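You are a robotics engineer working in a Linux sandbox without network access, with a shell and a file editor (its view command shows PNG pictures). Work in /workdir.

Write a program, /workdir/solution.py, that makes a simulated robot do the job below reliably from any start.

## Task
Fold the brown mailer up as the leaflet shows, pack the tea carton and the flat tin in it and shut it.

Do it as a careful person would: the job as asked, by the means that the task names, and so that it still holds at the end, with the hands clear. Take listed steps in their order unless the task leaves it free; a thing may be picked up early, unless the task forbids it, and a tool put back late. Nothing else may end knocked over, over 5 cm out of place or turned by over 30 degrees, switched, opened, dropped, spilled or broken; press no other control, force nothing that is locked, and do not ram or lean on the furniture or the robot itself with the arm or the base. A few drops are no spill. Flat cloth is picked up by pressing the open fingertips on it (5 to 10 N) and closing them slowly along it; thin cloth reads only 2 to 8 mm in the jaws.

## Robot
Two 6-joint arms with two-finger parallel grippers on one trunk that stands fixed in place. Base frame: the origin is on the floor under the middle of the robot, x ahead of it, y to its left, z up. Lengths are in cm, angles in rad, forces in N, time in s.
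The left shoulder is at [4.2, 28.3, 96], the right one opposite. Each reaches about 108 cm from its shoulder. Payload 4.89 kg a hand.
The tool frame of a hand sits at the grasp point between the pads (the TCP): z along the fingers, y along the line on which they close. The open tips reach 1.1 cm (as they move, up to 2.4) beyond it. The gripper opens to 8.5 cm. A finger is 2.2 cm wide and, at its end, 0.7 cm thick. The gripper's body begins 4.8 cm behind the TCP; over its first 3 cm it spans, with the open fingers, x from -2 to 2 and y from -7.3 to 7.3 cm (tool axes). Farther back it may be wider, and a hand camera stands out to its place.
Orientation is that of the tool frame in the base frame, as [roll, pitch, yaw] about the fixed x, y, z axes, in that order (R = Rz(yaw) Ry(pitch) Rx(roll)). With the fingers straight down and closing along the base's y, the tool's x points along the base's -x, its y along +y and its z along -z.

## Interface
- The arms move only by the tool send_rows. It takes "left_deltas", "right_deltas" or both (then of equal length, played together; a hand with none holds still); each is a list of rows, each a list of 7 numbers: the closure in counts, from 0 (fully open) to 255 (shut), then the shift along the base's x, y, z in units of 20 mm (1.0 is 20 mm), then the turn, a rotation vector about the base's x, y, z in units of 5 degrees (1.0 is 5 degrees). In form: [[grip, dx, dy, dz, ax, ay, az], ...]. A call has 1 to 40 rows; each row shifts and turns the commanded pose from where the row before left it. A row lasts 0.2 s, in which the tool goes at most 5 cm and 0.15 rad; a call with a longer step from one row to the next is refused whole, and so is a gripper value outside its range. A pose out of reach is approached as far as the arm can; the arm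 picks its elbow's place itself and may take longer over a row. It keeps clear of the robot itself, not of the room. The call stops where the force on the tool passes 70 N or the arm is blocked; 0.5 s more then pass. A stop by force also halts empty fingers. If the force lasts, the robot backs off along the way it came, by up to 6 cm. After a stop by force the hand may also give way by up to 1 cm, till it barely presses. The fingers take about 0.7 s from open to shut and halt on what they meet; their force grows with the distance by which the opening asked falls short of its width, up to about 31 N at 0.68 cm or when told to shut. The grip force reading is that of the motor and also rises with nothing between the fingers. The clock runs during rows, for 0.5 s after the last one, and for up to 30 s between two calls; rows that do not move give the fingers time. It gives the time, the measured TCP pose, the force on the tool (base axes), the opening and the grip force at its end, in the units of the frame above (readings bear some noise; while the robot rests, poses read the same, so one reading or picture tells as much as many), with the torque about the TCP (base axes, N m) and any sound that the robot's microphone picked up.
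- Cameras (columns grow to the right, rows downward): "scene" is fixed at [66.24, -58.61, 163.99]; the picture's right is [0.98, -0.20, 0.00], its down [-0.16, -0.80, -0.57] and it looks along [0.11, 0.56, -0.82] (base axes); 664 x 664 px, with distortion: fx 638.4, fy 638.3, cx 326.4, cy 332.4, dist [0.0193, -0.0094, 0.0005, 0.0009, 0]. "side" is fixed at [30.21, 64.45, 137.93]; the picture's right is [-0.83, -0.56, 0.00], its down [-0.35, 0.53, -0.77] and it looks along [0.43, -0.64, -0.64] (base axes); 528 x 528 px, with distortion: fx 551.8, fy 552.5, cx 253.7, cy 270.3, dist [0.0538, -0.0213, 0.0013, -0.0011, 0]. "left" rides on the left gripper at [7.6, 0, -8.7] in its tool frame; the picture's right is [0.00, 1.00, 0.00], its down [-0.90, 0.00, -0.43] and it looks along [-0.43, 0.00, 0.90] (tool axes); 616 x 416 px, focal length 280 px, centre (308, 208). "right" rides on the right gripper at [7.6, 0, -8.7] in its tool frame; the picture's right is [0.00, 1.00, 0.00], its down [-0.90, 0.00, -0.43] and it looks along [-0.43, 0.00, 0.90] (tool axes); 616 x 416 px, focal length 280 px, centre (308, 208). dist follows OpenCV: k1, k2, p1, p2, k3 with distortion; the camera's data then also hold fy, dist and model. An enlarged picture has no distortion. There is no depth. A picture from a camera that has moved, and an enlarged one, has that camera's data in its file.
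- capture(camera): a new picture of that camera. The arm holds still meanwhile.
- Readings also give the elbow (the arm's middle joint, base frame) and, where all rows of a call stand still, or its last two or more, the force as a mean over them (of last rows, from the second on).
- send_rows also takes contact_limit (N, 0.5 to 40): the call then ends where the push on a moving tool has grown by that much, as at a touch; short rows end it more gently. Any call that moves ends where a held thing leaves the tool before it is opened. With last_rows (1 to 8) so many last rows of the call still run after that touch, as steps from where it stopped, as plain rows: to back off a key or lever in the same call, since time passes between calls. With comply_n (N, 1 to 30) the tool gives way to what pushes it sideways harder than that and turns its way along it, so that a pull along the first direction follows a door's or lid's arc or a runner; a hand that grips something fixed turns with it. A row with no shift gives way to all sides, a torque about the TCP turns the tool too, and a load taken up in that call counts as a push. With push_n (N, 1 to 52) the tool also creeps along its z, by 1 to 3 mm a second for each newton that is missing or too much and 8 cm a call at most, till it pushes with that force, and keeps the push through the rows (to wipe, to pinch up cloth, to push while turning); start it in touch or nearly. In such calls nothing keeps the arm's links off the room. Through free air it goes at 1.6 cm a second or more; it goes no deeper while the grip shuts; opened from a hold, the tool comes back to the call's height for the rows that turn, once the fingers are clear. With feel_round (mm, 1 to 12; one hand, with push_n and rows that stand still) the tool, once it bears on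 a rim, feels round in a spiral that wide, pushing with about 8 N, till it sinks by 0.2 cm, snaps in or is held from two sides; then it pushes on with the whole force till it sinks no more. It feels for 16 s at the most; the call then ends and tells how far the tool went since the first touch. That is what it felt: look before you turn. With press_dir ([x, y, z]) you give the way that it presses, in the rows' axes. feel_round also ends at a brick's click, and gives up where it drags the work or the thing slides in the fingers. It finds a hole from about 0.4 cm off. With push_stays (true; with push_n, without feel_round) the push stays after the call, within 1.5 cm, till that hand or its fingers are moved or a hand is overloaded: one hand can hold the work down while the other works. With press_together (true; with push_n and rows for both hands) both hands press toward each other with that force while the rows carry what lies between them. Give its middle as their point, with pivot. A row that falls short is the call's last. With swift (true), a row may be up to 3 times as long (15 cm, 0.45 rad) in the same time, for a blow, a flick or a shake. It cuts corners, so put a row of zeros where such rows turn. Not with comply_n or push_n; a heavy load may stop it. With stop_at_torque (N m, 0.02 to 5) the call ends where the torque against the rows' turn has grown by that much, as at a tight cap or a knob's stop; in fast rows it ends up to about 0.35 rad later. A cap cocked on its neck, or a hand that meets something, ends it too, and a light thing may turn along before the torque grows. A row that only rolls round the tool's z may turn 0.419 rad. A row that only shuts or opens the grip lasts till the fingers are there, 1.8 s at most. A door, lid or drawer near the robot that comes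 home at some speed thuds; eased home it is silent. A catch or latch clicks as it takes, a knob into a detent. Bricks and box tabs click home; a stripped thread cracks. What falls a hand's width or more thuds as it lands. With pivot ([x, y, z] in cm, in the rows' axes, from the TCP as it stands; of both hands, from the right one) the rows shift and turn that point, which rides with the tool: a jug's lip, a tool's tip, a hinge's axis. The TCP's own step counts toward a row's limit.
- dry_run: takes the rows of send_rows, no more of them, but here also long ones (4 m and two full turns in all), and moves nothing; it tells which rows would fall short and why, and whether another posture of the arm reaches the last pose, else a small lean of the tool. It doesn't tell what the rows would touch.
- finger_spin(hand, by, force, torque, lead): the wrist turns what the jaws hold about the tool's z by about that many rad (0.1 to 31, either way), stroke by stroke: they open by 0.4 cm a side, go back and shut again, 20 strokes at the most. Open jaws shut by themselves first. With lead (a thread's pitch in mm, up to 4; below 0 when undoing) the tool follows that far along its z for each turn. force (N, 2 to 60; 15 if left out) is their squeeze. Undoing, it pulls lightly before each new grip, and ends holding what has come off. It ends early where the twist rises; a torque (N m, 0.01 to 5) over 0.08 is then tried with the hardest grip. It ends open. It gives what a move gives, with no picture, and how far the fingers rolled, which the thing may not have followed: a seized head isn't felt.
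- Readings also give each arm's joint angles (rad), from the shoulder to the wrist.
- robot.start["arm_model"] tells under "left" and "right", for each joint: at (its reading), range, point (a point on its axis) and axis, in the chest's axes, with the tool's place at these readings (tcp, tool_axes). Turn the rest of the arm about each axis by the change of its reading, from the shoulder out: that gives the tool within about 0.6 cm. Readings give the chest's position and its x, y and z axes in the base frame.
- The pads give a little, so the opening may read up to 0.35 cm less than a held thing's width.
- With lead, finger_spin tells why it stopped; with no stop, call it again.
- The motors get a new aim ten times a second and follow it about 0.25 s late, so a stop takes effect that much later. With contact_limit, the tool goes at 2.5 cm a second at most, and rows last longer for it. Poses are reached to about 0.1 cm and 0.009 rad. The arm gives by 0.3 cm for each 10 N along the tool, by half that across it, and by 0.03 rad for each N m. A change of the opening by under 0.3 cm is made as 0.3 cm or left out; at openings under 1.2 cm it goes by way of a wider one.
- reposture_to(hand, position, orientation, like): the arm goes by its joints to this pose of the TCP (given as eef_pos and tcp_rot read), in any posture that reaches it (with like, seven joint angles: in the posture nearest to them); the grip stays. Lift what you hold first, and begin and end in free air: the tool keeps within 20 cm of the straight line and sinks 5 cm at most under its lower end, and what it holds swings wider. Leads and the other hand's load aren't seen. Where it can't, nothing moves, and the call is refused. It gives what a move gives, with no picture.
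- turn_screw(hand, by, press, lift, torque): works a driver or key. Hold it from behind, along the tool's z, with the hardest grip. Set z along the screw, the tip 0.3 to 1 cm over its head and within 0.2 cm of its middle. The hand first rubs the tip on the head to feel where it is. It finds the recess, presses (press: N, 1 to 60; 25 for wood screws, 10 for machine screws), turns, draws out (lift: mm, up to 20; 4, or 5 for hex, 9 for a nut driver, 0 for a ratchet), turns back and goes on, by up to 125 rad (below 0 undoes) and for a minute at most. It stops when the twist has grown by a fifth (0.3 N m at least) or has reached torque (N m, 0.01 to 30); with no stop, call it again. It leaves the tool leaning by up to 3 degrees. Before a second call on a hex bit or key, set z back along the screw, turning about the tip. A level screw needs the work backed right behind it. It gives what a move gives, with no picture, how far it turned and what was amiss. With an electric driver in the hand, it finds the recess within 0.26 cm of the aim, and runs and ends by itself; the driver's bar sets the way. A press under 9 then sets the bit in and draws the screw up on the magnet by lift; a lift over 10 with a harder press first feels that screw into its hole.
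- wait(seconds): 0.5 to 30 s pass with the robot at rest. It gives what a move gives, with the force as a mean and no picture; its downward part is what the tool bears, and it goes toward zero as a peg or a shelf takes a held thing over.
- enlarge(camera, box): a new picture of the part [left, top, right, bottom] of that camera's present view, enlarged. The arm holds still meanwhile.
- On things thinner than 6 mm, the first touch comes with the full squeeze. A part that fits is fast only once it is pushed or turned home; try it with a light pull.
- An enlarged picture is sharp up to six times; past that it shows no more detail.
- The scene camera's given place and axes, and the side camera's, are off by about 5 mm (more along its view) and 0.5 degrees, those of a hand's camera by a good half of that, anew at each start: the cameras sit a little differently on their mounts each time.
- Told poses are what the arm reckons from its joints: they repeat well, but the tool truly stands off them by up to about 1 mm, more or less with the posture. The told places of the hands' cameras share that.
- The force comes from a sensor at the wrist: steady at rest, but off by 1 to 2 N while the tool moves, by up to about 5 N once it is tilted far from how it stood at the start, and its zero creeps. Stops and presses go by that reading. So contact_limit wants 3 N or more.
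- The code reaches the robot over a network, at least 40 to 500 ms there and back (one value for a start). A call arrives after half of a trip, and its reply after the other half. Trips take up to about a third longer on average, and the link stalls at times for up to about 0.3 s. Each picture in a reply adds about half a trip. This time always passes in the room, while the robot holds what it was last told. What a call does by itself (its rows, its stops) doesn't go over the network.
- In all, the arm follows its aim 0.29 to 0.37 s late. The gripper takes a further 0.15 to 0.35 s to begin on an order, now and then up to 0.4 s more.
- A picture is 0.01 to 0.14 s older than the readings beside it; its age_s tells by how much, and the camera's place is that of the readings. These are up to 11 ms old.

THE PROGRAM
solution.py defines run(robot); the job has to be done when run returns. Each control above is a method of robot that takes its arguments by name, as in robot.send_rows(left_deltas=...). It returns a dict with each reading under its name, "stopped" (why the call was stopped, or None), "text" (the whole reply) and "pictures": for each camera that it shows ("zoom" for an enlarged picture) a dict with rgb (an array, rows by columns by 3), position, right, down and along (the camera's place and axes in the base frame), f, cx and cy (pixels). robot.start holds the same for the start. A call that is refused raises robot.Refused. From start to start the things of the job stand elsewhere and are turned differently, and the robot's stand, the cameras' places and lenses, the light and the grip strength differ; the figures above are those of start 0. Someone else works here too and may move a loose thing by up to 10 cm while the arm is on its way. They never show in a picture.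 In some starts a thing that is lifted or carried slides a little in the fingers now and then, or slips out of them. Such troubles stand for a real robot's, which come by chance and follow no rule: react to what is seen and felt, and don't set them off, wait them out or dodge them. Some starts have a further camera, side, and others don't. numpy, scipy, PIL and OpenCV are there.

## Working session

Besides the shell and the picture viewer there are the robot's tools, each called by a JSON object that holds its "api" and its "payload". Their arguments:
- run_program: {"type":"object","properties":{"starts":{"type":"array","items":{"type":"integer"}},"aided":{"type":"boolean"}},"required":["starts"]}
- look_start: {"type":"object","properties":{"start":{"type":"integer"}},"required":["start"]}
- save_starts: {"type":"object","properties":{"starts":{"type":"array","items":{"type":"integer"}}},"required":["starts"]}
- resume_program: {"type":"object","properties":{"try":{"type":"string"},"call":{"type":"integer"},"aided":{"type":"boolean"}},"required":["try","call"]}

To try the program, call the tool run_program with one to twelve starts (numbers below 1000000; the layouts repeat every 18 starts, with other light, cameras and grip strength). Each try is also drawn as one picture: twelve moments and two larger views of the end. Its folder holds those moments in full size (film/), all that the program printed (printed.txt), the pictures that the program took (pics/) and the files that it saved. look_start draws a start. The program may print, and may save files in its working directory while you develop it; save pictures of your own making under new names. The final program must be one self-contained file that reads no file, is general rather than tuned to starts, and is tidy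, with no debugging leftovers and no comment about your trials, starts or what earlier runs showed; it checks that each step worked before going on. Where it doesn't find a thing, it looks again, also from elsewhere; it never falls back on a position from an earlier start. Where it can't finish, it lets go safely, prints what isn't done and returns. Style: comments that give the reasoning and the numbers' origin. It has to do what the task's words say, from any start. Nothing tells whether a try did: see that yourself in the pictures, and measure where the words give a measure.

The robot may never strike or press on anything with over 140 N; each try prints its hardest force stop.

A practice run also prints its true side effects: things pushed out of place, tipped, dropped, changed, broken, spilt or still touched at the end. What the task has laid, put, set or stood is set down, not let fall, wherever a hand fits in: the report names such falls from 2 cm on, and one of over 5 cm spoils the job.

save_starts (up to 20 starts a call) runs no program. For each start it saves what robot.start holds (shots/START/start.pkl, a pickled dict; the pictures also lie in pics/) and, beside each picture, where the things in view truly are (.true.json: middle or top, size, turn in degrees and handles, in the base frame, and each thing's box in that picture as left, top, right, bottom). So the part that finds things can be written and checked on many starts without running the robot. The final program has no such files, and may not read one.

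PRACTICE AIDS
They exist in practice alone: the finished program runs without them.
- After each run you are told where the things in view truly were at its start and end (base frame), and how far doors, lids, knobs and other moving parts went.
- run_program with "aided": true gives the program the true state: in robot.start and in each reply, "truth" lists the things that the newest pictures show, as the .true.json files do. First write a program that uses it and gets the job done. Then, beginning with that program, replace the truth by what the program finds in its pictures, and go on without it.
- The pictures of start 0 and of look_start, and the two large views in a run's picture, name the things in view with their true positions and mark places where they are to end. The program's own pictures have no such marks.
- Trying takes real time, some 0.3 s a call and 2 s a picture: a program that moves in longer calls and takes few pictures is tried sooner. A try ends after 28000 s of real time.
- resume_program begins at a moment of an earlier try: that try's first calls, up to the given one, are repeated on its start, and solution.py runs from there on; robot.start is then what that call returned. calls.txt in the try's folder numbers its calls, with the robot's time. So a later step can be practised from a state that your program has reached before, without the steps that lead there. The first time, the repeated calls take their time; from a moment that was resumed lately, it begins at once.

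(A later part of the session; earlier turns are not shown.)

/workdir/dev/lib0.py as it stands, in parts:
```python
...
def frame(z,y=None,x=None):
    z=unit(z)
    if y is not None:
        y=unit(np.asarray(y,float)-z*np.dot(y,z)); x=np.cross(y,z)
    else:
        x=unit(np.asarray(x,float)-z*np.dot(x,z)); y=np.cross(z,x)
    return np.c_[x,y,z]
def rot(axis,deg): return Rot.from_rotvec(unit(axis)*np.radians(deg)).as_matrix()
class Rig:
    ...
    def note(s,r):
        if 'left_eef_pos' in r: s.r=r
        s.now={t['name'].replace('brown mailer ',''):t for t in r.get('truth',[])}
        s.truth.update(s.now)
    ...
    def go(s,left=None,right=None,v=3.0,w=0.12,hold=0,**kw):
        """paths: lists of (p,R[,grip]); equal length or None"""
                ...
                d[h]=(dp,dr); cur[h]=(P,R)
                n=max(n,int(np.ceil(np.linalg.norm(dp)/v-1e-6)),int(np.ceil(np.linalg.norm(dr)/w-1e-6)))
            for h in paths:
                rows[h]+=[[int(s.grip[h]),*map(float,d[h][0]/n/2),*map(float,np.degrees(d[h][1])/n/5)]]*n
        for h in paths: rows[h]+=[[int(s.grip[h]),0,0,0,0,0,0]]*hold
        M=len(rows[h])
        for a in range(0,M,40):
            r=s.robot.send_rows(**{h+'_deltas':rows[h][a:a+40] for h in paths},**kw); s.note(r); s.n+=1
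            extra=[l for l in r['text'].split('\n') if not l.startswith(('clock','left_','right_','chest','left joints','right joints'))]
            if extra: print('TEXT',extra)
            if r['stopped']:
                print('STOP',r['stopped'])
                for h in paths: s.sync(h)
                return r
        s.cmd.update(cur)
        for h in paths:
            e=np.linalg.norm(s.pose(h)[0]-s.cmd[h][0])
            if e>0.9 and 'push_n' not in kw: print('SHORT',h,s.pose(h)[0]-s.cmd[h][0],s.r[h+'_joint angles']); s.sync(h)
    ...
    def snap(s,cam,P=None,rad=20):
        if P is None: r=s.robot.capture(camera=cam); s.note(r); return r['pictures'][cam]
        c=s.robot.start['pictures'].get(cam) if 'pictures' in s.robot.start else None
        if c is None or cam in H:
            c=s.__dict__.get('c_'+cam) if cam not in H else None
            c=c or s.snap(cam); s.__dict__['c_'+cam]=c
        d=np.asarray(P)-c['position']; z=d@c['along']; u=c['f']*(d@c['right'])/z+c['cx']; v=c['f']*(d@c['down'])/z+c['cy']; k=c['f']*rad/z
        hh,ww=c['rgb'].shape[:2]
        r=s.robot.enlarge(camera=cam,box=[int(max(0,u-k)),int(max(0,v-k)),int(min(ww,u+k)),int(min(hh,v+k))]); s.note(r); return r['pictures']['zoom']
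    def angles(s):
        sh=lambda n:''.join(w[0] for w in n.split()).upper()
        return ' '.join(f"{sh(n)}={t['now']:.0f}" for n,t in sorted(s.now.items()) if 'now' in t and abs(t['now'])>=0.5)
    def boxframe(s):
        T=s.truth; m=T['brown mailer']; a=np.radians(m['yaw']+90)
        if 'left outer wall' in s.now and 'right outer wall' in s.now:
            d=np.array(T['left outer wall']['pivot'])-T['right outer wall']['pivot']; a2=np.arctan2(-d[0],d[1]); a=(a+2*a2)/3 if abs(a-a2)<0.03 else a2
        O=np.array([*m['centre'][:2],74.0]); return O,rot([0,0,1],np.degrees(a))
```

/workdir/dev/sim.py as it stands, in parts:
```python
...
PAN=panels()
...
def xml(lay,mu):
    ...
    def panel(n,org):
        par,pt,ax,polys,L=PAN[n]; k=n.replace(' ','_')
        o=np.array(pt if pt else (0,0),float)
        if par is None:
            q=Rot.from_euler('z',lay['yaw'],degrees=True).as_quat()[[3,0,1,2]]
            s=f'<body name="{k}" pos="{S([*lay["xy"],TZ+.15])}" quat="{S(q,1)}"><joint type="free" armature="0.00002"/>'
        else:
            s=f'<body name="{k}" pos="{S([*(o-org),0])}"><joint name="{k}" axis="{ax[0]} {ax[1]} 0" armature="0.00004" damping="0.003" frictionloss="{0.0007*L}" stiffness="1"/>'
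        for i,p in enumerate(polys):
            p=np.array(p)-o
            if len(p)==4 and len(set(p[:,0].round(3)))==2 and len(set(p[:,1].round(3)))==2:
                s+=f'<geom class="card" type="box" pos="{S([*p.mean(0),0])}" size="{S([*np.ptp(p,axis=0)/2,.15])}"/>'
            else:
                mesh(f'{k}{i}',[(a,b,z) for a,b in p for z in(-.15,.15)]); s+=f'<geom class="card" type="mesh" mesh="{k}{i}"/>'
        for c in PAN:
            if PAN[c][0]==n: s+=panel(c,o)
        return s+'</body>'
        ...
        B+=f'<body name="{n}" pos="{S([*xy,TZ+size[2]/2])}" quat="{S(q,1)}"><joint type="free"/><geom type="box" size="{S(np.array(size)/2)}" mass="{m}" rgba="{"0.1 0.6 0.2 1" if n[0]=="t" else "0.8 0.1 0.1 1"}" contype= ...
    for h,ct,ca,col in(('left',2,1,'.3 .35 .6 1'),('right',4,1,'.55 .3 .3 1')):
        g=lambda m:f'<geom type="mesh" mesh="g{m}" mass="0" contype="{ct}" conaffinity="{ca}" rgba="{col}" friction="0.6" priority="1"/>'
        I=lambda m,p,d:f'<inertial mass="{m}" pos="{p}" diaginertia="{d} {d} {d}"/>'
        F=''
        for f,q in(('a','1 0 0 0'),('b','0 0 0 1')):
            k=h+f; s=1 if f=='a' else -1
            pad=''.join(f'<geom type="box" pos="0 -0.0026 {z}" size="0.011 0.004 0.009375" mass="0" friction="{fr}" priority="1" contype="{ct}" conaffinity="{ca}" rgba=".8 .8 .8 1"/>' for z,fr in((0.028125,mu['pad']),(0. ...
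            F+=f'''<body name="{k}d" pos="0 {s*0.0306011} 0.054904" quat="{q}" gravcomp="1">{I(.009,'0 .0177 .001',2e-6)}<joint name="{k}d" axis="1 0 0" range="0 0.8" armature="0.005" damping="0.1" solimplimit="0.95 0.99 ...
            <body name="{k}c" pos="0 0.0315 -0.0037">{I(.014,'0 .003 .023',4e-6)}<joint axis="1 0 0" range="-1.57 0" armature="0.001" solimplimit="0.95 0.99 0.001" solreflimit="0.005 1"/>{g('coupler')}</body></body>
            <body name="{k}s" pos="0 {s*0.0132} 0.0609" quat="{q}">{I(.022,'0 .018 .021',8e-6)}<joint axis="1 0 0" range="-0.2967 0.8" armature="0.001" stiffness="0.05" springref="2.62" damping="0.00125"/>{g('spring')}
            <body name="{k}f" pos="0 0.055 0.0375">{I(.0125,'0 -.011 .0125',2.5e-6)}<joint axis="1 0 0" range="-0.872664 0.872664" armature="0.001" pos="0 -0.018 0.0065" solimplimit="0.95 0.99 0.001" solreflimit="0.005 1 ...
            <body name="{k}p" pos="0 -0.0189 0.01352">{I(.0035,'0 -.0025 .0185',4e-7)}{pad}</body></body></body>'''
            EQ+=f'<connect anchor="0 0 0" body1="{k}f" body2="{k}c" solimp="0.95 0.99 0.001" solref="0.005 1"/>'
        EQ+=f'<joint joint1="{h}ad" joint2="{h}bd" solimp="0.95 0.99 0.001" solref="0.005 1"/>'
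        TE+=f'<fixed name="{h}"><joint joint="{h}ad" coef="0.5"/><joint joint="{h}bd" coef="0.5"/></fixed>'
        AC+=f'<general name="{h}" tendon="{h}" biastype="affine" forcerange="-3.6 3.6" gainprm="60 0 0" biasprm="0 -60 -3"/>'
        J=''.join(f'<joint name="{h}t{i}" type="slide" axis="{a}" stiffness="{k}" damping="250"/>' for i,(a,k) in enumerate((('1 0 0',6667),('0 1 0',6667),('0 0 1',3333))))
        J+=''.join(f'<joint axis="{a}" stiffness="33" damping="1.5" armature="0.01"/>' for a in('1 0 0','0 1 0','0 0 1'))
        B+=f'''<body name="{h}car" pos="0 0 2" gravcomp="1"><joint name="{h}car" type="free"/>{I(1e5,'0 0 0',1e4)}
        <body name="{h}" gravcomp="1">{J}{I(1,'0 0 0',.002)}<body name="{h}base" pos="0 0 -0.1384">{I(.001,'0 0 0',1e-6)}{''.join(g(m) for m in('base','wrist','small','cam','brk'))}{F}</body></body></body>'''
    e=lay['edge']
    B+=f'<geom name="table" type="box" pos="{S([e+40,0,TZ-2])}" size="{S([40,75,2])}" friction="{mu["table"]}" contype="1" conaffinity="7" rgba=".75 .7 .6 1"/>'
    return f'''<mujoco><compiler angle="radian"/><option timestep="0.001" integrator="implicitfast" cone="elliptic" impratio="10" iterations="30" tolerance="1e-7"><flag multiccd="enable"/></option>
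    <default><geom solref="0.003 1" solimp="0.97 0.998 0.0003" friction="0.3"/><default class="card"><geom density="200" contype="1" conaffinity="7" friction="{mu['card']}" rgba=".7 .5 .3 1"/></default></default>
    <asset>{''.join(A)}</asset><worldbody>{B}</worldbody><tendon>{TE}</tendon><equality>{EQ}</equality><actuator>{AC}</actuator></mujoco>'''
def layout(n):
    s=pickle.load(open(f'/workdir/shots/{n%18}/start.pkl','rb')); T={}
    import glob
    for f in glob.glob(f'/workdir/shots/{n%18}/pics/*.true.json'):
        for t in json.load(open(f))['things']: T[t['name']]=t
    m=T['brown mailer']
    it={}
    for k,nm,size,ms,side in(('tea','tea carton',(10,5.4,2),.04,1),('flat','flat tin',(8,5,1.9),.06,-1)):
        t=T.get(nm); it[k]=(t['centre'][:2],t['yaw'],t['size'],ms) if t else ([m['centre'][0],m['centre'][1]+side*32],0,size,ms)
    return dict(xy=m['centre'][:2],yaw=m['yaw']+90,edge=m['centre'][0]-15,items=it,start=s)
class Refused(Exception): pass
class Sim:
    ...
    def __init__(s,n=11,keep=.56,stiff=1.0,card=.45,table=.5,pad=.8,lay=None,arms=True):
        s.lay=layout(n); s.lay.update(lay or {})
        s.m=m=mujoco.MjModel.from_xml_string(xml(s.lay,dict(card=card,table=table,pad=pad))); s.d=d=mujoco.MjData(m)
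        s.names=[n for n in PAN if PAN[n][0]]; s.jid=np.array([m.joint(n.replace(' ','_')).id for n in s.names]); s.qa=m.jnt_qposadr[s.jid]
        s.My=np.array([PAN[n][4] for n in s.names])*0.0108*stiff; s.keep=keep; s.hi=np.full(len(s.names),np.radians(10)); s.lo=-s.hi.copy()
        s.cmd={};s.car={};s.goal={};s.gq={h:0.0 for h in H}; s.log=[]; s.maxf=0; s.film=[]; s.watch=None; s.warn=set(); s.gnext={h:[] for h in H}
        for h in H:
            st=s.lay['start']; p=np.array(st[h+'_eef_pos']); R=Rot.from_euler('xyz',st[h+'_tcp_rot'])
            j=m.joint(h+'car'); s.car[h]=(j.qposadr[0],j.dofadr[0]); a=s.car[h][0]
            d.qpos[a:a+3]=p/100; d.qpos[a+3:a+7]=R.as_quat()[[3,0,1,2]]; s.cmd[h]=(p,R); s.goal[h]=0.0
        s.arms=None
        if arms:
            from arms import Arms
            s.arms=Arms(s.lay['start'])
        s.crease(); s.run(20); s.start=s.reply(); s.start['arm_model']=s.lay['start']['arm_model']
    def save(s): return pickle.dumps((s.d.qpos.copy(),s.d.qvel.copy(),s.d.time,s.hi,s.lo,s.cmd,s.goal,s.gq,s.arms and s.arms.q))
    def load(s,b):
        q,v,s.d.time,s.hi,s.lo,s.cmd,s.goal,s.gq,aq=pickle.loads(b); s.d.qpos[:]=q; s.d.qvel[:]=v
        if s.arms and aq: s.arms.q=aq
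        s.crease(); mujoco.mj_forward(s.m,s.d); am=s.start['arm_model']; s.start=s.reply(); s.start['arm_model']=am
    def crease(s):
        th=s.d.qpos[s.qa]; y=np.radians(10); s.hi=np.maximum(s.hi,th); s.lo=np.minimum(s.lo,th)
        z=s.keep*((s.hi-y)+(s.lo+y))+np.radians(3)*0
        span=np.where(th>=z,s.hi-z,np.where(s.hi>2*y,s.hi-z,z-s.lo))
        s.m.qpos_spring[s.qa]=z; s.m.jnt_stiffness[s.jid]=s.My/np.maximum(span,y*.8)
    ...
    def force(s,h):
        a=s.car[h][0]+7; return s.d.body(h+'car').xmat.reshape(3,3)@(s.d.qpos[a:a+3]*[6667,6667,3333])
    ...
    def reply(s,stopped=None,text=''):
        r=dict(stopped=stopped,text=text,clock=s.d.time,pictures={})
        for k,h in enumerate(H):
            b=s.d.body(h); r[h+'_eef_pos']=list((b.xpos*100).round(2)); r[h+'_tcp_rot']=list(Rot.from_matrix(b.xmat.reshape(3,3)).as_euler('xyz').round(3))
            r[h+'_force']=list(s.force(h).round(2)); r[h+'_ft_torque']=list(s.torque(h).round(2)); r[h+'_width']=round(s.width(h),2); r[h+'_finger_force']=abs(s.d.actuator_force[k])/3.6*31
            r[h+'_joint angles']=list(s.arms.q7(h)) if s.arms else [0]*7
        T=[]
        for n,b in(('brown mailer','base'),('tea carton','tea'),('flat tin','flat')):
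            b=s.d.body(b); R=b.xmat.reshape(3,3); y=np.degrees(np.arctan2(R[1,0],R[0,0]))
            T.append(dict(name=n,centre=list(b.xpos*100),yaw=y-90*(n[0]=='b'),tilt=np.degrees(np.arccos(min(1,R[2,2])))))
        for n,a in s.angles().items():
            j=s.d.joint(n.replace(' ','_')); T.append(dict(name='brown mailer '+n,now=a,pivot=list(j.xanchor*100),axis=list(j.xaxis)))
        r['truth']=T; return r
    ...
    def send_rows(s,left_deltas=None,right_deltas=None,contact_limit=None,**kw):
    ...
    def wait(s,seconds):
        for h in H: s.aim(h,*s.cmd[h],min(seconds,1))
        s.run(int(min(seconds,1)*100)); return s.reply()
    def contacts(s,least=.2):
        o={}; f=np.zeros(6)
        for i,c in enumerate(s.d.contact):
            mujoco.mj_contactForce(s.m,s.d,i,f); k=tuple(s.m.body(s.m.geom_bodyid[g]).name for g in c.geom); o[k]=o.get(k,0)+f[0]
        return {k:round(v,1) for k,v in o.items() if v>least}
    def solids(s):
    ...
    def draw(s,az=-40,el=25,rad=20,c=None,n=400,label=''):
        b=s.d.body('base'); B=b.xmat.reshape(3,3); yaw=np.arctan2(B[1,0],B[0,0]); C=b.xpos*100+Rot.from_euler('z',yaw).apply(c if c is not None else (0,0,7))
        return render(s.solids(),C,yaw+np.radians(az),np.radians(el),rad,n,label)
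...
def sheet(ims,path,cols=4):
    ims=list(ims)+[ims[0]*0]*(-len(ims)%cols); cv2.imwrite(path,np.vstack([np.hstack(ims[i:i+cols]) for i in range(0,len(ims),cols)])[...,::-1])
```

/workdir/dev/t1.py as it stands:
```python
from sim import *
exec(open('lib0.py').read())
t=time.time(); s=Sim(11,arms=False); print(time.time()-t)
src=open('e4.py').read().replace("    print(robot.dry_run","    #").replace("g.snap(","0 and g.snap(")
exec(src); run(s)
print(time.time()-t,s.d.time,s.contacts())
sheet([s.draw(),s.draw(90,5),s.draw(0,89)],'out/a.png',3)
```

```bash
cd /workdir/dev; python - <<'E'
s=open('sim.py').read()
for k in('c" pos="0 0.0315 -0.0037"','s" pos="0 {s*0.0132} 0.0609" quat="{q}"','f" pos="0 0.055 0.0375"','p" pos="0 -0.0189 0.01352"'):
    assert k in s; s=s.replace(k,k+' gravcomp="1"')
s=s.replace("edge=m['centre'][0]-15","edge=EDGE(m)")
s=s.replace("def layout(n):","""def EDGE(m):
    a=np.radians(m['yaw']+90); P=np.vstack([p for v in PAN.values() for p in v[3]]); return m['centre'][0]+max((P@[np.cos(a),-np.sin(a)]).min()-.5,-17)
def layout(n):""")
s=s.replace("centre=list(b.xpos*100),yaw=y-90*(n[0]=='b'),tilt=np.degrees(np.arccos(min(1,R[2,2])))","centre=(b.xpos*100).round(2).tolist(),yaw=round(y-90*(n[0]=='b'),2),tilt=round(np.degrees(np.arccos(min(1,R[2,2]))),1)")
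s=s.replace("return {k:round(v,1)","return {'-'.join(k):round(float(v),1)")
open('sim.py','w').write(s)
E
cat > arms.py <<'E'
"""UR5e kinematics from arm_model, with rough capsules."""
import numpy as np
from scipy.spatial.transform import Rotation as Rot
H=('left','right'); J=[0,1,3,4,5,6]
def rodr(a,t):
    K=np.array([[0,-a[2],a[1]],[a[2],0,-a[0]],[-a[1],a[0],0]]); return np.eye(3)+np.sin(t)*K+(1-np.cos(t))*K@K
def segdist(A,B):
    t=np.linspace(0,1,9)[:,None]; P=A[0]+t*(A[1]-A[0]); d=B[1]-B[0]; k=np.clip((P-B[0])@d/(d@d+1e-9),0,1)[:,None]
    return np.linalg.norm(P-B[0]-k*d,axis=1).min()-A[2]-B[2]
class Arms:
    def __init__(s,st):
        s.M={}; s.q={}; s.least={}
        for h in H:
            m=st['arm_model'][h]; ax=np.array(m['axis'])[J]; ax/=np.linalg.norm(ax,axis=1)[:,None]
            s.M[h]=dict(at=np.array(m['at'])[J],rng=np.array(m['range'])[J],pt=np.array(m['point'])[J]+[0,0,96],ax=ax,tcp=np.array(m['tcp'])+[0,0,96],R=Rot.from_matrix(np.array(m['tool_axes']).T).as_matrix()); s.q[h]=s.M[h]['at'].copy()
    def q7(s,h): return np.insert(s.q[h],2,0).round(3)
    def fk(s,h,q):
        m=s.M[h]; R=np.eye(3); t=np.zeros(3); P=[];A=[]
        for i in range(6):
            p=R@m['pt'][i]+t; a=R@m['ax'][i]; P.append(p); A.append(a); Q=rodr(a,q[i]-m['at'][i]); R=Q@R; t=Q@(t-p)+p
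        return R@m['tcp']+t,R@m['R'],np.array(P),np.array(A)
    def ik(s,h,p,R,q):
        for i in range(30):
            c,Rc,P,A=s.fk(h,q); e=np.r_[(p-c)/30,Rot.from_matrix(R@Rc.T).as_rotvec()]
            if np.abs(e).max()<3e-4: return q,True
            Jm=np.r_[np.cross(A,c-P).T/30,A.T]; d=np.linalg.solve(Jm.T@Jm+1e-4*np.eye(6),Jm.T@e); q=q+d*min(1,.4/np.abs(d).max())
        return q,False
    def caps(s,h,q,w=8.5):
        c,R,P,A=s.fk(h,q); n=P[1]-P[0]; n/=np.linalg.norm(n); T=lambda *x:c+R@np.array(x); d=P[5]-P[4]; d/=np.linalg.norm(d)
        k=P[4]-P[3]; k/=np.linalg.norm(k); y=5.8+w*.1
        return dict(upper=(P[1],P[2]+n*13.1,6),elbow=(P[2]-n*2,P[2]+n*15,6),fore=(P[2],P[3],4.5),w1=(P[3]-k*2,P[4],4.2),w2=(P[4]-d*2.5,P[5],4.2),w3=(P[5]-R[:,2]*2.5,T(0,0,-11.5),4.0),
            link=(T(0,-y+1.2,-6.5),T(0,y-1.2,-6.5),2.0),fa=(T(0,w/2+.5,1),T(0,y-1.2,-6),1.3),fb=(T(0,-w/2-.5,1),T(0,-y+1.2,-6),1.3),cam=(T(-3.5,0,-10.2),T(8,0,-10.2),2.2))
    def step(s,poses,w):
        out=[]; C={}
        for h in H:
            q,ok=s.ik(h,*poses[h],s.q[h]); r=s.M[h]['rng']
            if not ok: out.append((h+' reach',q.round(2)))
            for i in np.where((q<r[:,0]+.03)|(q>r[:,1]-.03))[0]: out.append((f'{h} limit {i}',q.round(2)))
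            if abs(np.sin(q[4]))<.25: out.append((h+' singular',q.round(2)))
            s.q[h]=q; C[h]=c=s.caps(h,q,w[h])
            for k in('w1','w2','w3','cam','fore'):
                if min(c[k][0][2],c[k][1][2])-c[k][2]<74.5: out.append((f'{h} {k} table',))
            for a in('upper','fore','elbow'):
                for b in('w3','cam','link'):
                    if segdist(c[b],c[a])<1: out.append((f'{h} self {a} {b}',))
        for a,A in C['left'].items():
            for b,B in C['right'].items():
                if np.linalg.norm(A[0]+A[1]-B[0]-B[1])<90:
                    d=min(segdist(A,B),segdist(B,A)) if np.linalg.norm(A[0]+A[1]-B[0]-B[1])<60 else segdist(A,B)
                    if d<1.5: out.append((f'near {a} {b}',round(d,1)))
        return out
E
cat > t2.py <<'E'
from arms import *
import pickle
st=pickle.load(open('/workdir/shots/11/start.pkl','rb')); A=Arms(st)
s2=pickle.load(open('/workdir/shots/16/start.pkl','rb'))
for h in H: print(A.fk(h,np.array(s2[h+'_joint angles'])[J])[:2],s2[h+'_eef_pos'])
E
python t2.py; python t1.py | grep -v TEXT | cut -c1-200
```

```text
(array([ 56.11427447,   0.45303134, 102.82322139]), array([[-9.99998026e-01, -1.98009116e-03,  1.65818834e-04],
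       [-1.98006000e-03,  9.99998022e-01,  1.87855338e-04],
       [-1.66190477e-04,  1.87526636e-04, -9.99999969e-01]])) [56.04, 0.44, 102.85]
(array([ 55.0446979 , -46.40031513, 106.62096775]), array([[-9.99996184e-01,  2.02920544e-03,  1.87490186e-03],
       [ 2.02754400e-03,  9.99997551e-01, -8.87623319e-04],
       [-1.87669844e-03, -8.83818486e-04, -9.99997848e-01]])) [55.03, -46.38, 106.64]
0.0423436164855957
1/4 b [-18.  -3.   0.] F [ 0.    0.   -0.01] T 0.0 FL [ 0.    0.   -0.01]  [58.9, -9.8, 74.15] -83.0 0.0
1/7 drag [-1.96  0.    0.03] F [-2.1   0.07 12.53] T -0.06 FL [-2.1   0.07 12.53]  [55.45, -10.21, 74.15] -83.11 0.0
2/8 below [-10.84  -3.    -0.37] F [-0.49 -0.03 -0.15] T 0.01 FL [0.36 0.08 5.42]  [56.12, -10.03, 74.15] -82.53 0.0
2/10 to 10 [-10.8   -3.     0.88] F [-0.88 -0.04 -1.91] T 0.05 FL [-0.06 -0.01  6.16] BW=1 FW=6 [56.32, -10.01, 74.23] -82.33 0.9
2/12 to 20 [-10.61  -3.     1.78] F [-2.27 -0.16 -2.26] T 0.08 FL [ 0.62 -0.08  7.34] BW=2 FW=10 [56.46, -9.97, 74.37] -82.24 2.2
3/14 to 45 [-9.41 -2.99  3.79] F [ 0.    0.   -0.01] T 0.0 FL [ 0.06 -0.04  5.17] FW=4 [57.12, -9.78, 74.15] -81.81 0.0
3/16 to 20 [-10.59  -3.     1.82] F [ 0.    0.   -0.01] T 0.0 FL [-0.27 -0.03  5.51] FW=4 [57.13, -9.8, 74.15] -81.77 0.0
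4/19 to 70 [-7.5  -3.    5.08] F [ 0.    0.   -0.01] T 0.0 FL [-0.26  0.    5.53] FW=4 [57.17, -9.8, 74.15] -81.87 0.0
4/21 to 90 [-5.7  -3.    5.45] F [ 0.    0.   -0.01] T 0.0 FL [-0.29  0.04  5.56] FW=4 [57.27, -9.81, 74.15] -81.84 0.0
4/22 to 80 [-6.61 -2.99  5.34] F [ 0.    0.   -0.01] T 0.0 FL [-0.32  0.02  5.59] FW=4 [57.31, -9.82, 74.15] -81.68 0.0
5/24 to 45 [-9.41 -2.99  3.79] F [ 0.    0.   -0.01] T 0.0 FL [-0.29  0.05  5.56] FW=4 [57.38, -9.84, 74.15] -81.67 0.0
5/27 to 90 [-5.7  -3.    5.45] F [ 0.    0.   -0.01] T 0.0 FL [-0.29  0.04  5.58] FW=4 [57.4, -9.84, 74.15] -81.65 0.0
6/29 to 110 [-3.88 -3.    5.18] F [ 0.    0.   -0.01] T 0.0 FL [-0.31  0.03  5.54] FW=4 [57.44, -9.81, 74.15] -81.68 0.0
6/31 to 70 [-7.5  -3.    5.08] F [ 0.    0.   -0.01] T 0.0 FL [-0.27  0.04  5.56] FW=4 [57.5, -9.77, 74.15] -81.76 0.0
6/31 snap [-7.5  -3.    5.08] F [ 0.    0.   -0.01] T 0.0 FL [-0.27  0.04  5.56] FW=4 [57.5, -9.77, 74.15] -81.76 0.0
7/32 waited [-7.5  -3.    5.08] F [ 0.    0.   -0.01] T 0.0 FL [-0.21 -0.04  5.44] FW=4 [57.51, -9.76, 74.15] -81.68 0.0
6.712995529174805 31.900000000016004 {'world-base': 4.4, 'world-right_back_ear': 0.2, 'world-left_outer_wall': 1.5, 'world-right_outer_wall': 2.2, 'world-tea': 0.4, 'world-flat': 0.6, 'base-leftap': 3
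```

```bash
cd /workdir/dev; cat > t3.py <<'E'
import sim; from sim import *
exec(open('lib0.py').read().replace("if extra: print('TEXT',extra)",""))
x0=sim.xml
for name,f in [('base',lambda x:x),('noslip',lambda x:x.replace('iterations="30"','iterations="30" noslip_iterations="3"')),
   ('soft',lambda x:x.replace('solref="0.003 1" solimp="0.97 0.998 0.0003"','solref="0.004 1" solimp="0.95 0.99 0.001"')),
   ('arm',lambda x:x.replace('type="free" armature="0.00002"','type="free" armature="0.0005"').replace('density="200"','density="250"')),
   ('it',lambda x:x.replace('iterations="30" tolerance="1e-7"','iterations="100" tolerance="1e-12"')),
   ('nomulti',lambda x:x.replace('multiccd="enable"','multiccd="disable"'))]:
    sim.xml=lambda *a:f(x0(*a)); t=time.time(); s=Sim(11,arms=False); g=Rig(s); O,B=g.boxframe()
    W=lambda p:O+B@np.asarray(p,float); D=frame([0,0,-1],y=[0,1,0])
    def at(p,R,t=(0,0,2.42)): return (W(p)-B@R@np.array(t),B@R)
    RL=rot([0,1,0],25)@D; TL=(-1.1,0,1.1)
    g.go(left=at([2,0,0.8],RL,TL),v=4); g.go(left=at([2,0,-0.1],RL,TL),v=.5); c=g.truth['brown mailer']['centre']; F=g.force('left')
    for i in range(5): g.note(s.wait(1))
    print(name,time.time()-t,s.d.time,c,g.truth['brown mailer']['centre'],F,g.force('left'),s.d.ncon,np.abs(s.d.qvel[:6]).max())
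E
python t3.py
```

```text
base 2.0162646770477295 8.400000000000784 [58.98, -9.76, 74.15] [59.42, -9.68, 74.15] [-4.86 -0.58 13.59] [-1.03 -0.19  7.51] 48 0.004195933839982005
noslip 3.499539852142334 8.400000000000784 [58.92, -9.8, 74.15] [58.99, -9.76, 74.15] [-5.   -0.72 14.15] [-1.38 -0.86 11.25] 59 0.00022174580480856883
soft 1.91975736618042 8.400000000000784 [58.97, -9.79, 74.15] [59.28, -9.73, 74.15] [-4.19 -0.49 12.64] [-0.46 -0.03  6.88] 76 0.002038056198428356
arm 2.0447375774383545 8.400000000000784 [58.98, -9.79, 74.15] [59.38, -9.7, 74.15] [-5.01 -0.61 13.76] [-1.02 -0.1   7.64] 32 0.008887948927601301
it 1.9503097534179688 8.400000000000784 [58.9, -9.8, 74.15] [58.9, -9.8, 74.15] [-5.14 -0.61 13.84] [-1.81 -0.22  9.44] 90 7.69127440433568e-05
nomulti 1.8748061656951904 8.400000000000784 [58.98, -9.79, 74.15] [59.57, -9.8, 74.15] [-4.53 -0.47 13.33] [-0.64 -0.1   6.97] 74 0.0030792347216851913
```

```bash
cd /workdir/dev; sed -i 's/iterations="30" tolerance="1e-7"/iterations="60" tolerance="1e-12"/' sim.py; cat > e6.py <<'E'
def run(robot):
    g=Rig(robot); D=frame([0,0,-1],y=[0,1,0]); import re
    def T(cam,back,left): return rot([0,1,0],back)@rot([1,0,0],-left)@rot([0,0,1],-cam)@D
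    def dry(h,path):
        p,R=g.cmd[h]; rows=[]
        for q,Q in path:
            rows.append([255,*map(float,(np.array(q)-p)/2),*map(float,np.degrees(Rot.from_matrix(Q@R.T).as_rotvec())/5)]); p,R=np.array(q),Q
        t=robot.dry_run(**{h+'_deltas':rows})['text']; m=re.search(r'row (\d+): (.*?); short by ([\d.]+) cm',t)
        return (int(m[1]),m[2],float(m[3])) if m else (0,t[:60],0)
    g.go(left=([50,10,100],D,255),right=([50,-55,110],D,255),v=4.5); out=[]
    for cam in (0,90,-90):
        for back in (0,-20,-35,-50):
            line=[]
            for y,z in ((-15,76),(0,76),(15,76),(0,86)):
                R=T(cam,back,0); k=dry('left',[([55,y,z],R),([5,y,z],R)]); out.append((cam,back,y,z,k)); line.append(f"{k[0]}:{5+k[2]:.1f}:{k[1][-12:]}")
            print(cam,back,line)
    for cr,cl,ll in ((0,0,0),(-90,90,0),(0,90,0),(-90,90,20),(0,0,20),(0,90,35),(90,90,0)):
        g.go(left=([50,25,100],D),v=4.5); g.go(right=([50,-15,100],T(cr,0,0)),v=4.5)
        R=T(cl,0,ll); k=dry('left',[([50,20,100],R),([50,-15,100],R)]); k2=dry('left',[([30,20,100],R),([25,-15,100],R),([50,-15,100],R)]);k3=dry('left',[([75,20,100],R),([75,-15,100],R),([50,-15,100],R)]); print('pair',cr,cl,ll,k,k2,k3)
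E
cat lib0.py e6.py > ../solution.py
```

```text
(no output)
```

{"api": "run_program", "payload": {"starts": [11], "aided": true}}

```text
start 11: the program ran to its end; ended at 39 s after 84 calls; force stops 0; side effects: none; picture: runs/010_start11/film.png
truly, at the start (base frame, cm): brown mailer middle [58.9, -9.8, 74.1], turned -83.0 degrees; tea carton middle [68.1, 33.9, 75.0], turned 32.0 degrees; brown mailer inside top [59.3, -9.7, 74.3], turned -83.0 degrees; flat tin middle [63.4, -38.1, 74.9], turned 90.0 degrees; brown mailer left inner wall middle [56.5, 9.3, 74.1], turned to 0.0 degrees (shut 90.0, open 0.0); brown mailer left wall top middle [56.9, 5.9, 74.1], turned to 0.0 degrees (shut 90.0, open 0.0); brown mailer left back ear middle [66.0, 2.4, 74.1], turned to 0.0 degrees (shut 90.0, open 0.0); brown mailer left outer wall middle [57.4, 2.4, 74.1], turned to -0.0 degrees (shut 90.0, open 0.0); brown mailer left lid wing middle [74.8, 2.6, 74.1], turned to 0.0 degrees (shut 90.0, open 0.0); brown mailer right inner wall middle [61.3, -28.8, 74.1], turned to 0.0 degrees (shut 90.0, open 0.0); brown mailer left front ear middle [49.0, 0.3, 74.1], turned to -0.0 degrees (shut 90.0, open 0.0); brown mailer right wall top middle [60.9, -25.4, 74.1], turned to 0.0 degrees (shut 90.0, open 0.0); brown mailer right outer wall middle [60.5, -21.9, 74.1], turned to -0.0 degrees (shut 90.0, open 0.0); brown mailer back wall middle [67.6, -8.7, 74.1], turned to -0.0 degrees (shut 90.0, open 0.0); brown mailer right back ear middle [68.8, -19.8, 74.1], turned to 0.0 degrees (shut 90.0, open 0.0); brown mailer right front ear middle [51.8, -21.9, 74.1], turned to -0.0 degrees (shut 90.0, open 0.0)
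truly, at the end (base frame, cm): brown mailer middle [58.9, -9.8, 74.1], turned -83.0 degrees; tea carton middle [68.1, 33.9, 75.0], turned 32.0 degrees; brown mailer inside top [59.3, -9.7, 74.3], turned -83.0 degrees; flat tin middle [63.4, -38.1, 74.9], turned 90.0 degrees; brown mailer front wall middle [50.3, -10.8, 74.1], turned to -0.0 degrees (shut 90.0, open 0.0); brown mailer right front ear middle [51.8, -21.9, 74.1], turned to -0.0 degrees (shut 90.0, open 0.0); brown mailer right outer wall middle [60.5, -21.9, 74.1], turned to -0.0 degrees (shut 90.0, open 0.0); brown mailer right wall top middle [60.9, -25.4, 74.1], turned to 0.0 degrees (shut 90.0, open 0.0); brown mailer left front ear middle [49.0, 0.3, 74.1], turned to -0.0 degrees (shut 90.0, open 0.0); brown mailer left inner wall middle [56.5, 9.3, 74.1], turned to 0.0 degrees (shut 90.0, open 0.0); brown mailer right inner wall middle [61.3, -28.8, 74.1], turned to 0.0 degrees (shut 90.0, open 0.0); brown mailer back wall middle [67.6, -8.7, 74.1], turned to -0.0 degrees (shut 90.0, open 0.0); brown mailer left outer wall middle [57.4, 2.4, 74.1], turned to -0.0 degrees (shut 90.0, open 0.0); brown mailer right back ear middle [68.8, -19.8, 74.1], turned to 0.0 degrees (shut 90.0, open 0.0); brown mailer left wall top middle [56.9, 5.9, 74.1], turned to 0.0 degrees (shut 90.0, open 0.0); brown mailer left back ear middle [66.0, 2.4, 74.1], turned to 0.0 degrees (shut 90.0, open 0.0)
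truly, parts that move: brown mailer left inner wall turns from 90 (shut) to 0 (open) degrees: 0 at the start, 0 to 0 on the way, 0 at the end; brown mailer left wall top turns from 90 (shut) to 0 (open) degrees: 0 at the start, 0 to 0 on the way, 0 at the end; brown mailer left back ear turns from 90 (shut) to 0 (open) degrees: 0 at the start, 0 to 0 on the way, 0 at the end; brown mailer left outer wall turns from 90 (shut) to 0 (open) degrees: -0 at the start, -0 to -0 on the way, -0 at the end; brown mailer left lid wing turns from 90 (shut) to 0 (open) degrees: 0 at the start, 0 to 0 on the way, 0 at the end; brown mailer right inner wall turns from 90 (shut) to 0 (open) degrees: 0 at the start, 0 to 0 on the way, 0 at the end; brown mailer left front ear turns from 90 (shut) to 0 (open) degrees: -0 at the start, -0 to -0 on the way, -0 at the end; brown mailer right wall top turns from 90 (shut) to 0 (open) degrees: 0 at the start, 0 to 0 on the way, 0 at the end
0 0 ["2:18.0:robot's body", "2:18.0:robot's body", "2:18.0:robot's body", '0:5.0: is in reach']
0 -20 ["2:19.7:robot's body", "2:19.7:robot's body", "2:22.6:robot's body", "2:7.8:robot's body"]
0 -35 ["2:30.3:robot's body", "2:30.3:robot's body", "2:30.3:robot's body", "2:14.1:robot's body"]
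0 -50 ["2:30.6:robot's body", "2:42.8:robot's body", "2:45.0:robot's body", "2:19.2:robot's body"]
90 0 ["2:20.8:robot's body", "2:20.8:robot's body", "2:20.8:robot's body", '0:5.0: is in reach']
90 -20 ["2:24.4:robot's body", "2:24.4:robot's body", "2:24.4:robot's body", "2:7.7:robot's body"]
90 -35 ["2:25.2:robot's body", "2:25.2:robot's body", "2:25.2:robot's body", "2:14.1:robot's body"]
90 -50 ["2:26.9:robot's body", "2:42.7:robot's body", "2:45.0:robot's body", "2:19.2:robot's body"]
-90 0 ["2:20.8:robot's body", "2:20.8:robot's body", "2:20.8:robot's body", '0:5.0: is in reach']
-90 -20 ["2:24.4:robot's body", "2:24.4:robot's body", "2:24.4:robot's body", "2:7.7:robot's body"]
-90 -35 ["2:25.2:robot's body", "2:25.2:robot's body", "2:25.2:robot's body", "2:14.1:robot's body"]
-90 -50 ["2:26.9:robot's body", "2:42.7:robot's body", "2:45.0:robot's body", "2:19.2:robot's body"]
pair 0 0 0 (2, 'the arm would meet the other arm', 8.1) (3, 'the arm would meet the other arm', 19.5) (2, 'joint 3 at its end (1 is at the shoulder)', 2.6)
pair -90 90 0 (2, 'the arm would meet the other arm', 8.1) (3, 'the arm would meet the other arm', 19.5) (2, 'joint 3 at its end (1 is at the shoulder)', 2.6)
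pair 0 90 0 (2, 'the arm would meet the other arm', 8.1) (3, 'the arm would meet the other arm', 19.5) (2, 'joint 3 at its end (1 is at the shoulder)', 2.6)
pair -90 90 20 (2, 'the arm would meet the other arm', 1.2) (3, 'the arm would meet the other arm', 4.0) (3, 'the arm would meet the other arm', 4.1)
pair 0 0 20 (2, 'the arm would meet the other arm', 1.2) (3, 'the arm would meet the other arm', 4.0) (3, 'the arm would meet the other arm', 4.2)
pair 0 90 35 (0, 'every row is in reach', 0) (0, 'every row is in reach', 0) (0, 'every row is in reach', 0)
pair 90 90 0 (2, 'the arm would meet the other arm', 8.2) (3, 'the arm would meet the other arm', 19.5) (2, 'joint 3 at its end (1 is at the shoulder)', 2.6)
```

```bash
cd /workdir/dev; cat > core.py <<'E'
import time
import numpy as np, cv2
from scipy.spatial.transform import Rotation as Rot
np.set_printoptions(precision=2,suppress=True,linewidth=200)
HAND={1:'left',-1:'right'}
U,V,Z=np.eye(3)
DOWN=np.diag([-1.,1.,-1.])
sin=lambda d:np.sin(np.radians(d))
cos=lambda d:np.cos(np.radians(d))
def rot(axis,deg): return Rot.from_rotvec(np.asarray(axis,float)*np.radians(deg)).as_matrix()
def reach(w): return 1.1+np.sqrt(5.75**2-(w/2-.55)**2)-4.40
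def tool(cam=0,back=0,out=0): return rot(V,back)@rot(U,-out)@rot(Z,-cam)@DOWN
def at(tip,R,w=0,x=0,y=0): return np.asarray(tip,float)-R@[x,y,reach(w)],R,w
def ramp(x,xs,ys): return float(np.interp(x,xs,ys))
def steps(a,b,d): return np.linspace(a,b,int(np.ceil(abs(b-a)/d))+1)[1:]
def shifted(pose,d,w=None): return pose[0]+np.asarray(d,float),pose[1],pose[2] if w is None else w
class Rig:
    def __init__(s,robot):
        s.robot=robot; s.r=robot.start; s.truth={}; s.note(robot.start); s.t0=time.time()
        s.w={k:(0 if s.r[h+'_width']<.6 else min(8.5,s.r[h+'_width'])) for k,h in HAND.items()}
        s.cmd={}; s.sync(1); s.sync(-1); s.side=1; s.locate()
    def note(s,r):
        if 'left_eef_pos' in r: s.r=r
        s.now={t['name'].replace('brown mailer ',''):t for t in r.get('truth',[])}; s.truth.update(s.now)
    def locate(s):
        T=s.truth; m=T['brown mailer']; a=m['yaw']+90
        if 'left outer wall' in s.now and 'right outer wall' in s.now:
            d=np.array(T['left outer wall']['pivot'])-T['right outer wall']['pivot']; a2=np.degrees(np.arctan2(-d[0],d[1])); a=(a+2*a2)/3 if abs(a-a2)<2 else a2
        s.O=np.array([*m['centre'][:2],74.0]); s.B=rot(Z,a)
    def measured(s,k): h=HAND[k]; return np.array(s.r[h+'_eef_pos']),Rot.from_euler('xyz',s.r[h+'_tcp_rot']).as_matrix()
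    def sync(s,k):
        p,R=s.measured(k); f=np.array(s.r[HAND[k]+'_force'])
        s.cmd[k]=(p-(R@((R.T@f)*[.015,.015,.03]) if np.linalg.norm(f)>5 else 0),R)
    def world(s,pose):
        M=np.diag([1,s.side,1]); return s.O+s.B@M@pose[0],s.B@M@pose[1]@M,pose[2]
    def pose(s,role=1,cmd=False):
        k=role*s.side; M=np.diag([1,s.side,1]); p,R=s.cmd[k] if cmd else s.measured(k)
        return M@s.B.T@(p-s.O),M@s.B.T@R@M,s.w[k]
    def tip(s,role=1,x=0,y=0):
        p,R,w=s.pose(role); return p+R@[x,y,reach(min(8.5,s.width(role)))]
    def width(s,role=1): return s.r[HAND[role*s.side]+'_width']
    def force(s,role=1): return (s.B.T@s.r[HAND[role*s.side]+'_force'])*[1,s.side,1]
    def go(s,work=None,hold=None,v=3.0,w=0.14,rest=0,**kw):
        paths={k*s.side:[s.world(q) for q in ([p] if isinstance(p,tuple) else p)] for k,p in((1,work),(-1,hold)) if p is not None}
        return s.play(paths,v,w,rest,**kw)
    def play(s,paths,v=3.0,w=0.14,rest=0,**kw):
        rows={k:[] for k in paths}; cur={k:s.cmd[k] for k in paths}; count=lambda w:int(round(255*(1-w/8.5)))
        for i in range(max(map(len,paths.values()))):
            d={}; n=1
            for k,p in paths.items():
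                P,R,o=p[min(i,len(p)-1)]
                d[k]=(P-cur[k][0],Rot.from_matrix(R@cur[k][1].T).as_rotvec(),s.w[k],o); cur[k]=(P,R); s.w[k]=o
                n=max(n,int(np.ceil(np.linalg.norm(d[k][0])/v-1e-6)),int(np.ceil(np.linalg.norm(d[k][1])/w-1e-6)))
            for k,(dp,dr,w0,w1) in d.items():
                rows[k]+=[[count(w0+(w1-w0)*(j+1)/n),*map(float,dp/n/2),*map(float,np.degrees(dr)/n/5)] for j in range(n)]
        for k in paths: rows[k]+=[[count(s.w[k]),0,0,0,0,0,0]]*rest
        for a in range(0,len(rows[k]),40):
            r=s.robot.send_rows(**{HAND[k]+'_deltas':rows[k][a:a+40] for k in paths},**kw); s.note(r)
            extra=[l for l in r['text'].split('\n') if l and not l.startswith(('clock','left_','right_','chest','left joints','right joints'))]
            if extra: print('TEXT',extra)
            if r['stopped']:
                print('STOP',r['stopped']); s.sync(1); s.sync(-1); return False
        s.cmd.update(cur)
        for k in paths:
            if np.linalg.norm(s.measured(k)[0]-s.cmd[k][0])>.6+.04*np.linalg.norm(r[HAND[k]+'_force']): print('SHORT',HAND[k],s.measured(k)[0]-s.cmd[k][0]); s.sync(k)
        return True
    def snap(s,cam,P=None,rad=20):
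        if not hasattr(s.robot,'capture'): return
        if P is None: r=s.robot.capture(camera=cam); s.note(r); return r['pictures'][cam]
        c=s.__dict__.get('c_'+cam) or s.robot.start.get('pictures',{}).get(cam) or s.snap(cam); s.__dict__['c_'+cam]=c
        d=s.O+s.B@(np.array(P)*[1,s.side,1])-c['position']; z=d@c['along']; u=c['f']*(d@c['right'])/z+c['cx']; v=c['f']*(d@c['down'])/z+c['cy']; k=c['f']*rad/z
        hh,ww=c['rgb'].shape[:2]
        r=s.robot.enlarge(camera=cam,box=[int(max(0,u-k)),int(max(0,v-k)),int(min(ww,u+k)),int(min(hh,v+k))]); s.note(r); return r['pictures']['zoom']
    def rep(s,tag,role=1):
        sh=lambda n:''.join(w[0] for w in n.split()).upper().replace('LLW','LWG').replace('RLW','RWG'); m=s.truth['brown mailer']; f=lambda a:'('+' '.join('%.1f'%x for x in a)+')'
        d=s.B.T@(np.array(m['centre'])-s.O); dy=m['yaw']+90-np.degrees(np.arctan2(s.B[1,0],s.B[0,0]))
        print(f"{s.r['clock']:.0f} {tag}: tip{f(s.tip(role))} w{s.width(role):.1f} F{f(s.force(role))} H{f(s.force(-role))} box{f([d[0],d[1],dy,m['tilt']])}",' '.join(f"{sh(n)}={t['now']:.0f}" for n,t in sorted(s.now.items()) if 'now' in t and abs(t['now'])>=1.5))
        if hasattr(s.robot,'shot'): s.robot.shot(tag)
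E
cat > go.py <<'E'
"""python go.py stagesfile 'code' [from=state] [to=state] [n=11] [view=az,el,rad;...] key=value..."""
import sys,os; from sim import *
import sim
a=dict(x.split('=',1) for x in sys.argv[3:]); G={}
for f in ['core.py']+sys.argv[1].split(','): exec(compile(open(f).read(),f,'exec'),G)
views=[eval(v) for v in a.pop('view','-40,25,18').split(';')]; fr=a.pop('from',None); to=a.pop('to',None); out=a.pop('out','a'); cols=int(a.pop('cols',5)); con=a.pop('con',None); ang=a.pop('ang',None); px=int(a.pop('px',330)); every=float(a.pop('every',0))
s=Sim(**{k:eval(v) for k,v in a.items()}); ims=[]
if fr: s.load(open(f'out/{fr}.st','rb').read())
if ang:
    for k,(now,hi) in eval(ang).items():
        for i,n in enumerate(s.names):
            if n.endswith(k): s.d.qpos[s.qa[i]]=np.radians(now); s.hi[i]=np.radians(hi)
    s.crease(); s.run(50); am=s.start['arm_model']; s.start=s.reply(); s.start['arm_model']=am
def shot(tag):
    if con: print('     ',{k:v for k,v in s.contacts(.3).items() if not k.startswith('world')})
    if not every: ims.extend(s.draw(*v,n=px,label=tag) for v in views)
last=[s.d.time]
def watch(s):
    if s.d.time-last[0]>every: last[0]=s.d.time; ims.extend(s.draw(*v,n=px,label='%.1f'%s.d.time) for v in views)
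if every: s.watch=watch
s.shot=shot; G['g']=G['Rig'](s); G['sim']=s; t=time.time()
try: exec(sys.argv[2],G)
finally:
    if ims: sheet(ims,f'out/{out}.png',cols)
print('real %.0f s, sim %.0f s, max force %.0f'%(time.time()-t,s.d.time,s.maxf))
if to: open(f'out/{to}.st','wb').write(s.save())
E
cat > st1.py <<'E'
def park(role=1): return at((-3,role*24,22),tool(),8.5)
def hold_down(g,u,v,w=8.5,back=0,press=.6):
    R=tool(back=back); x=-1.1*np.sign(back); P=lambda z:at((u,v,z),R,w,x)
    g.go(hold=[P(14),P(1.2)],v=4); g.go(hold=P(.3-press),v=.7)
def preload(g,pose,d,want=6):
    """pose(k): k cm further along d"""
    f0=g.force(); k=.15
    for i in range(6):
        g.go(pose(k),v=.6); f=-(g.force()-f0)@d
        if f>want-1.5: break
        k+=min(.4,(want-f)*.06)
    return k,f
def side_pre(g):
    # inner wall folded over on the pinned outer wall
    R=tool(cam=90); x=-1.1
    g.go(at((0,23,10),R,0,x),v=4.5)
    Rh=tool(cam=-90,out=-25); P=lambda v,z:at((0,v,z),Rh,6,1.1)
    g.go(hold=[P(9.8,10),P(9.8,1.2)],v=4.5); g.go(hold=P(9.8,-.4),v=.7)
    g.go([at((0,22.6,1),R,0,x),at((0,22.6,.05),R,0,x)],v=2)
    k,f=preload(g,lambda k:at((0,22-k,.05),R,0,x),-V); g.rep('preload')
    def arc(a,r,out=0,dz=0): return at((0,15.7+r*cos(a),.05+r*sin(a)+dz),tool(cam=90,out=out),0,x)
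    g.go([arc(a,6.3-k) for a in steps(0,45,8)],v=.8); g.rep('lifted')
    g.go([arc(40,7.5),arc(5,7.5)],v=2); g.rep('released')
    g.go([arc(a,r,o) for a,r,o in((8,5.8,25),(20,5.3,30),(40,5.2,30),(60,5.2,25),(80,5.2,15),(95,5.2,10))],v=1.5); g.rep('up')
    g.go(hold=[P(9.8,1),P(3,1)]); g.go(hold=P(3,-.3),v=.7)
    g.go([arc(a,r,0,dz) for a,r,dz in((110,5,0),(130,4.6,.3),(150,4.6,.6),(165,4.6,.8),(180,4.6,.9))],v=1.5); g.rep('over')
    g.go([arc(150,4.6,0,.6),arc(120,6),arc(100,9)],v=2); g.rep('set')
E
python go.py st1.py 'side_pre(g)' view='0,8,14,(0,13,8)' to=pre cols=3 px=400
```

```text
11 preload: tip(-0.0 22.9 0.1) w0.0 F(-0.0 5.6 0.1) H(0.0 -1.8 6.8) box(0.0 -0.2 0.0 0.0) 
12 lifted: tip(0.0 21.1 4.3) w0.0 F(-0.0 3.9 0.7) H(0.0 -2.5 3.8) box(0.0 -0.7 0.1 0.0) LIW=10 LOW=3 LWT=25
14 released: tip(-0.0 24.3 0.7) w0.0 F(0.0 0.0 -0.0) H(0.0 -1.2 4.5) box(0.0 -0.7 0.1 0.0) LWT=8
17 up: tip(0.0 16.5 5.7) w0.0 F(0.4 8.9 22.0) H(-0.0 -1.1 4.9) box(0.2 -2.4 0.6 0.0) LIW=62 LWT=9
STOP contact
20 over: tip(0.0 13.7 6.0) w0.0 F(0.4 -2.5 47.0) H(-0.0 3.6 12.1) box(0.2 -2.5 0.6 0.0) LIW=97
STOP contact
21 set: tip(0.0 13.0 5.9) w0.0 F(0.6 -11.7 58.8) H(-0.0 2.9 9.8) box(0.2 -2.4 0.6 0.0) LIW=105
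real 5 s, sim 21 s, max force 72
```

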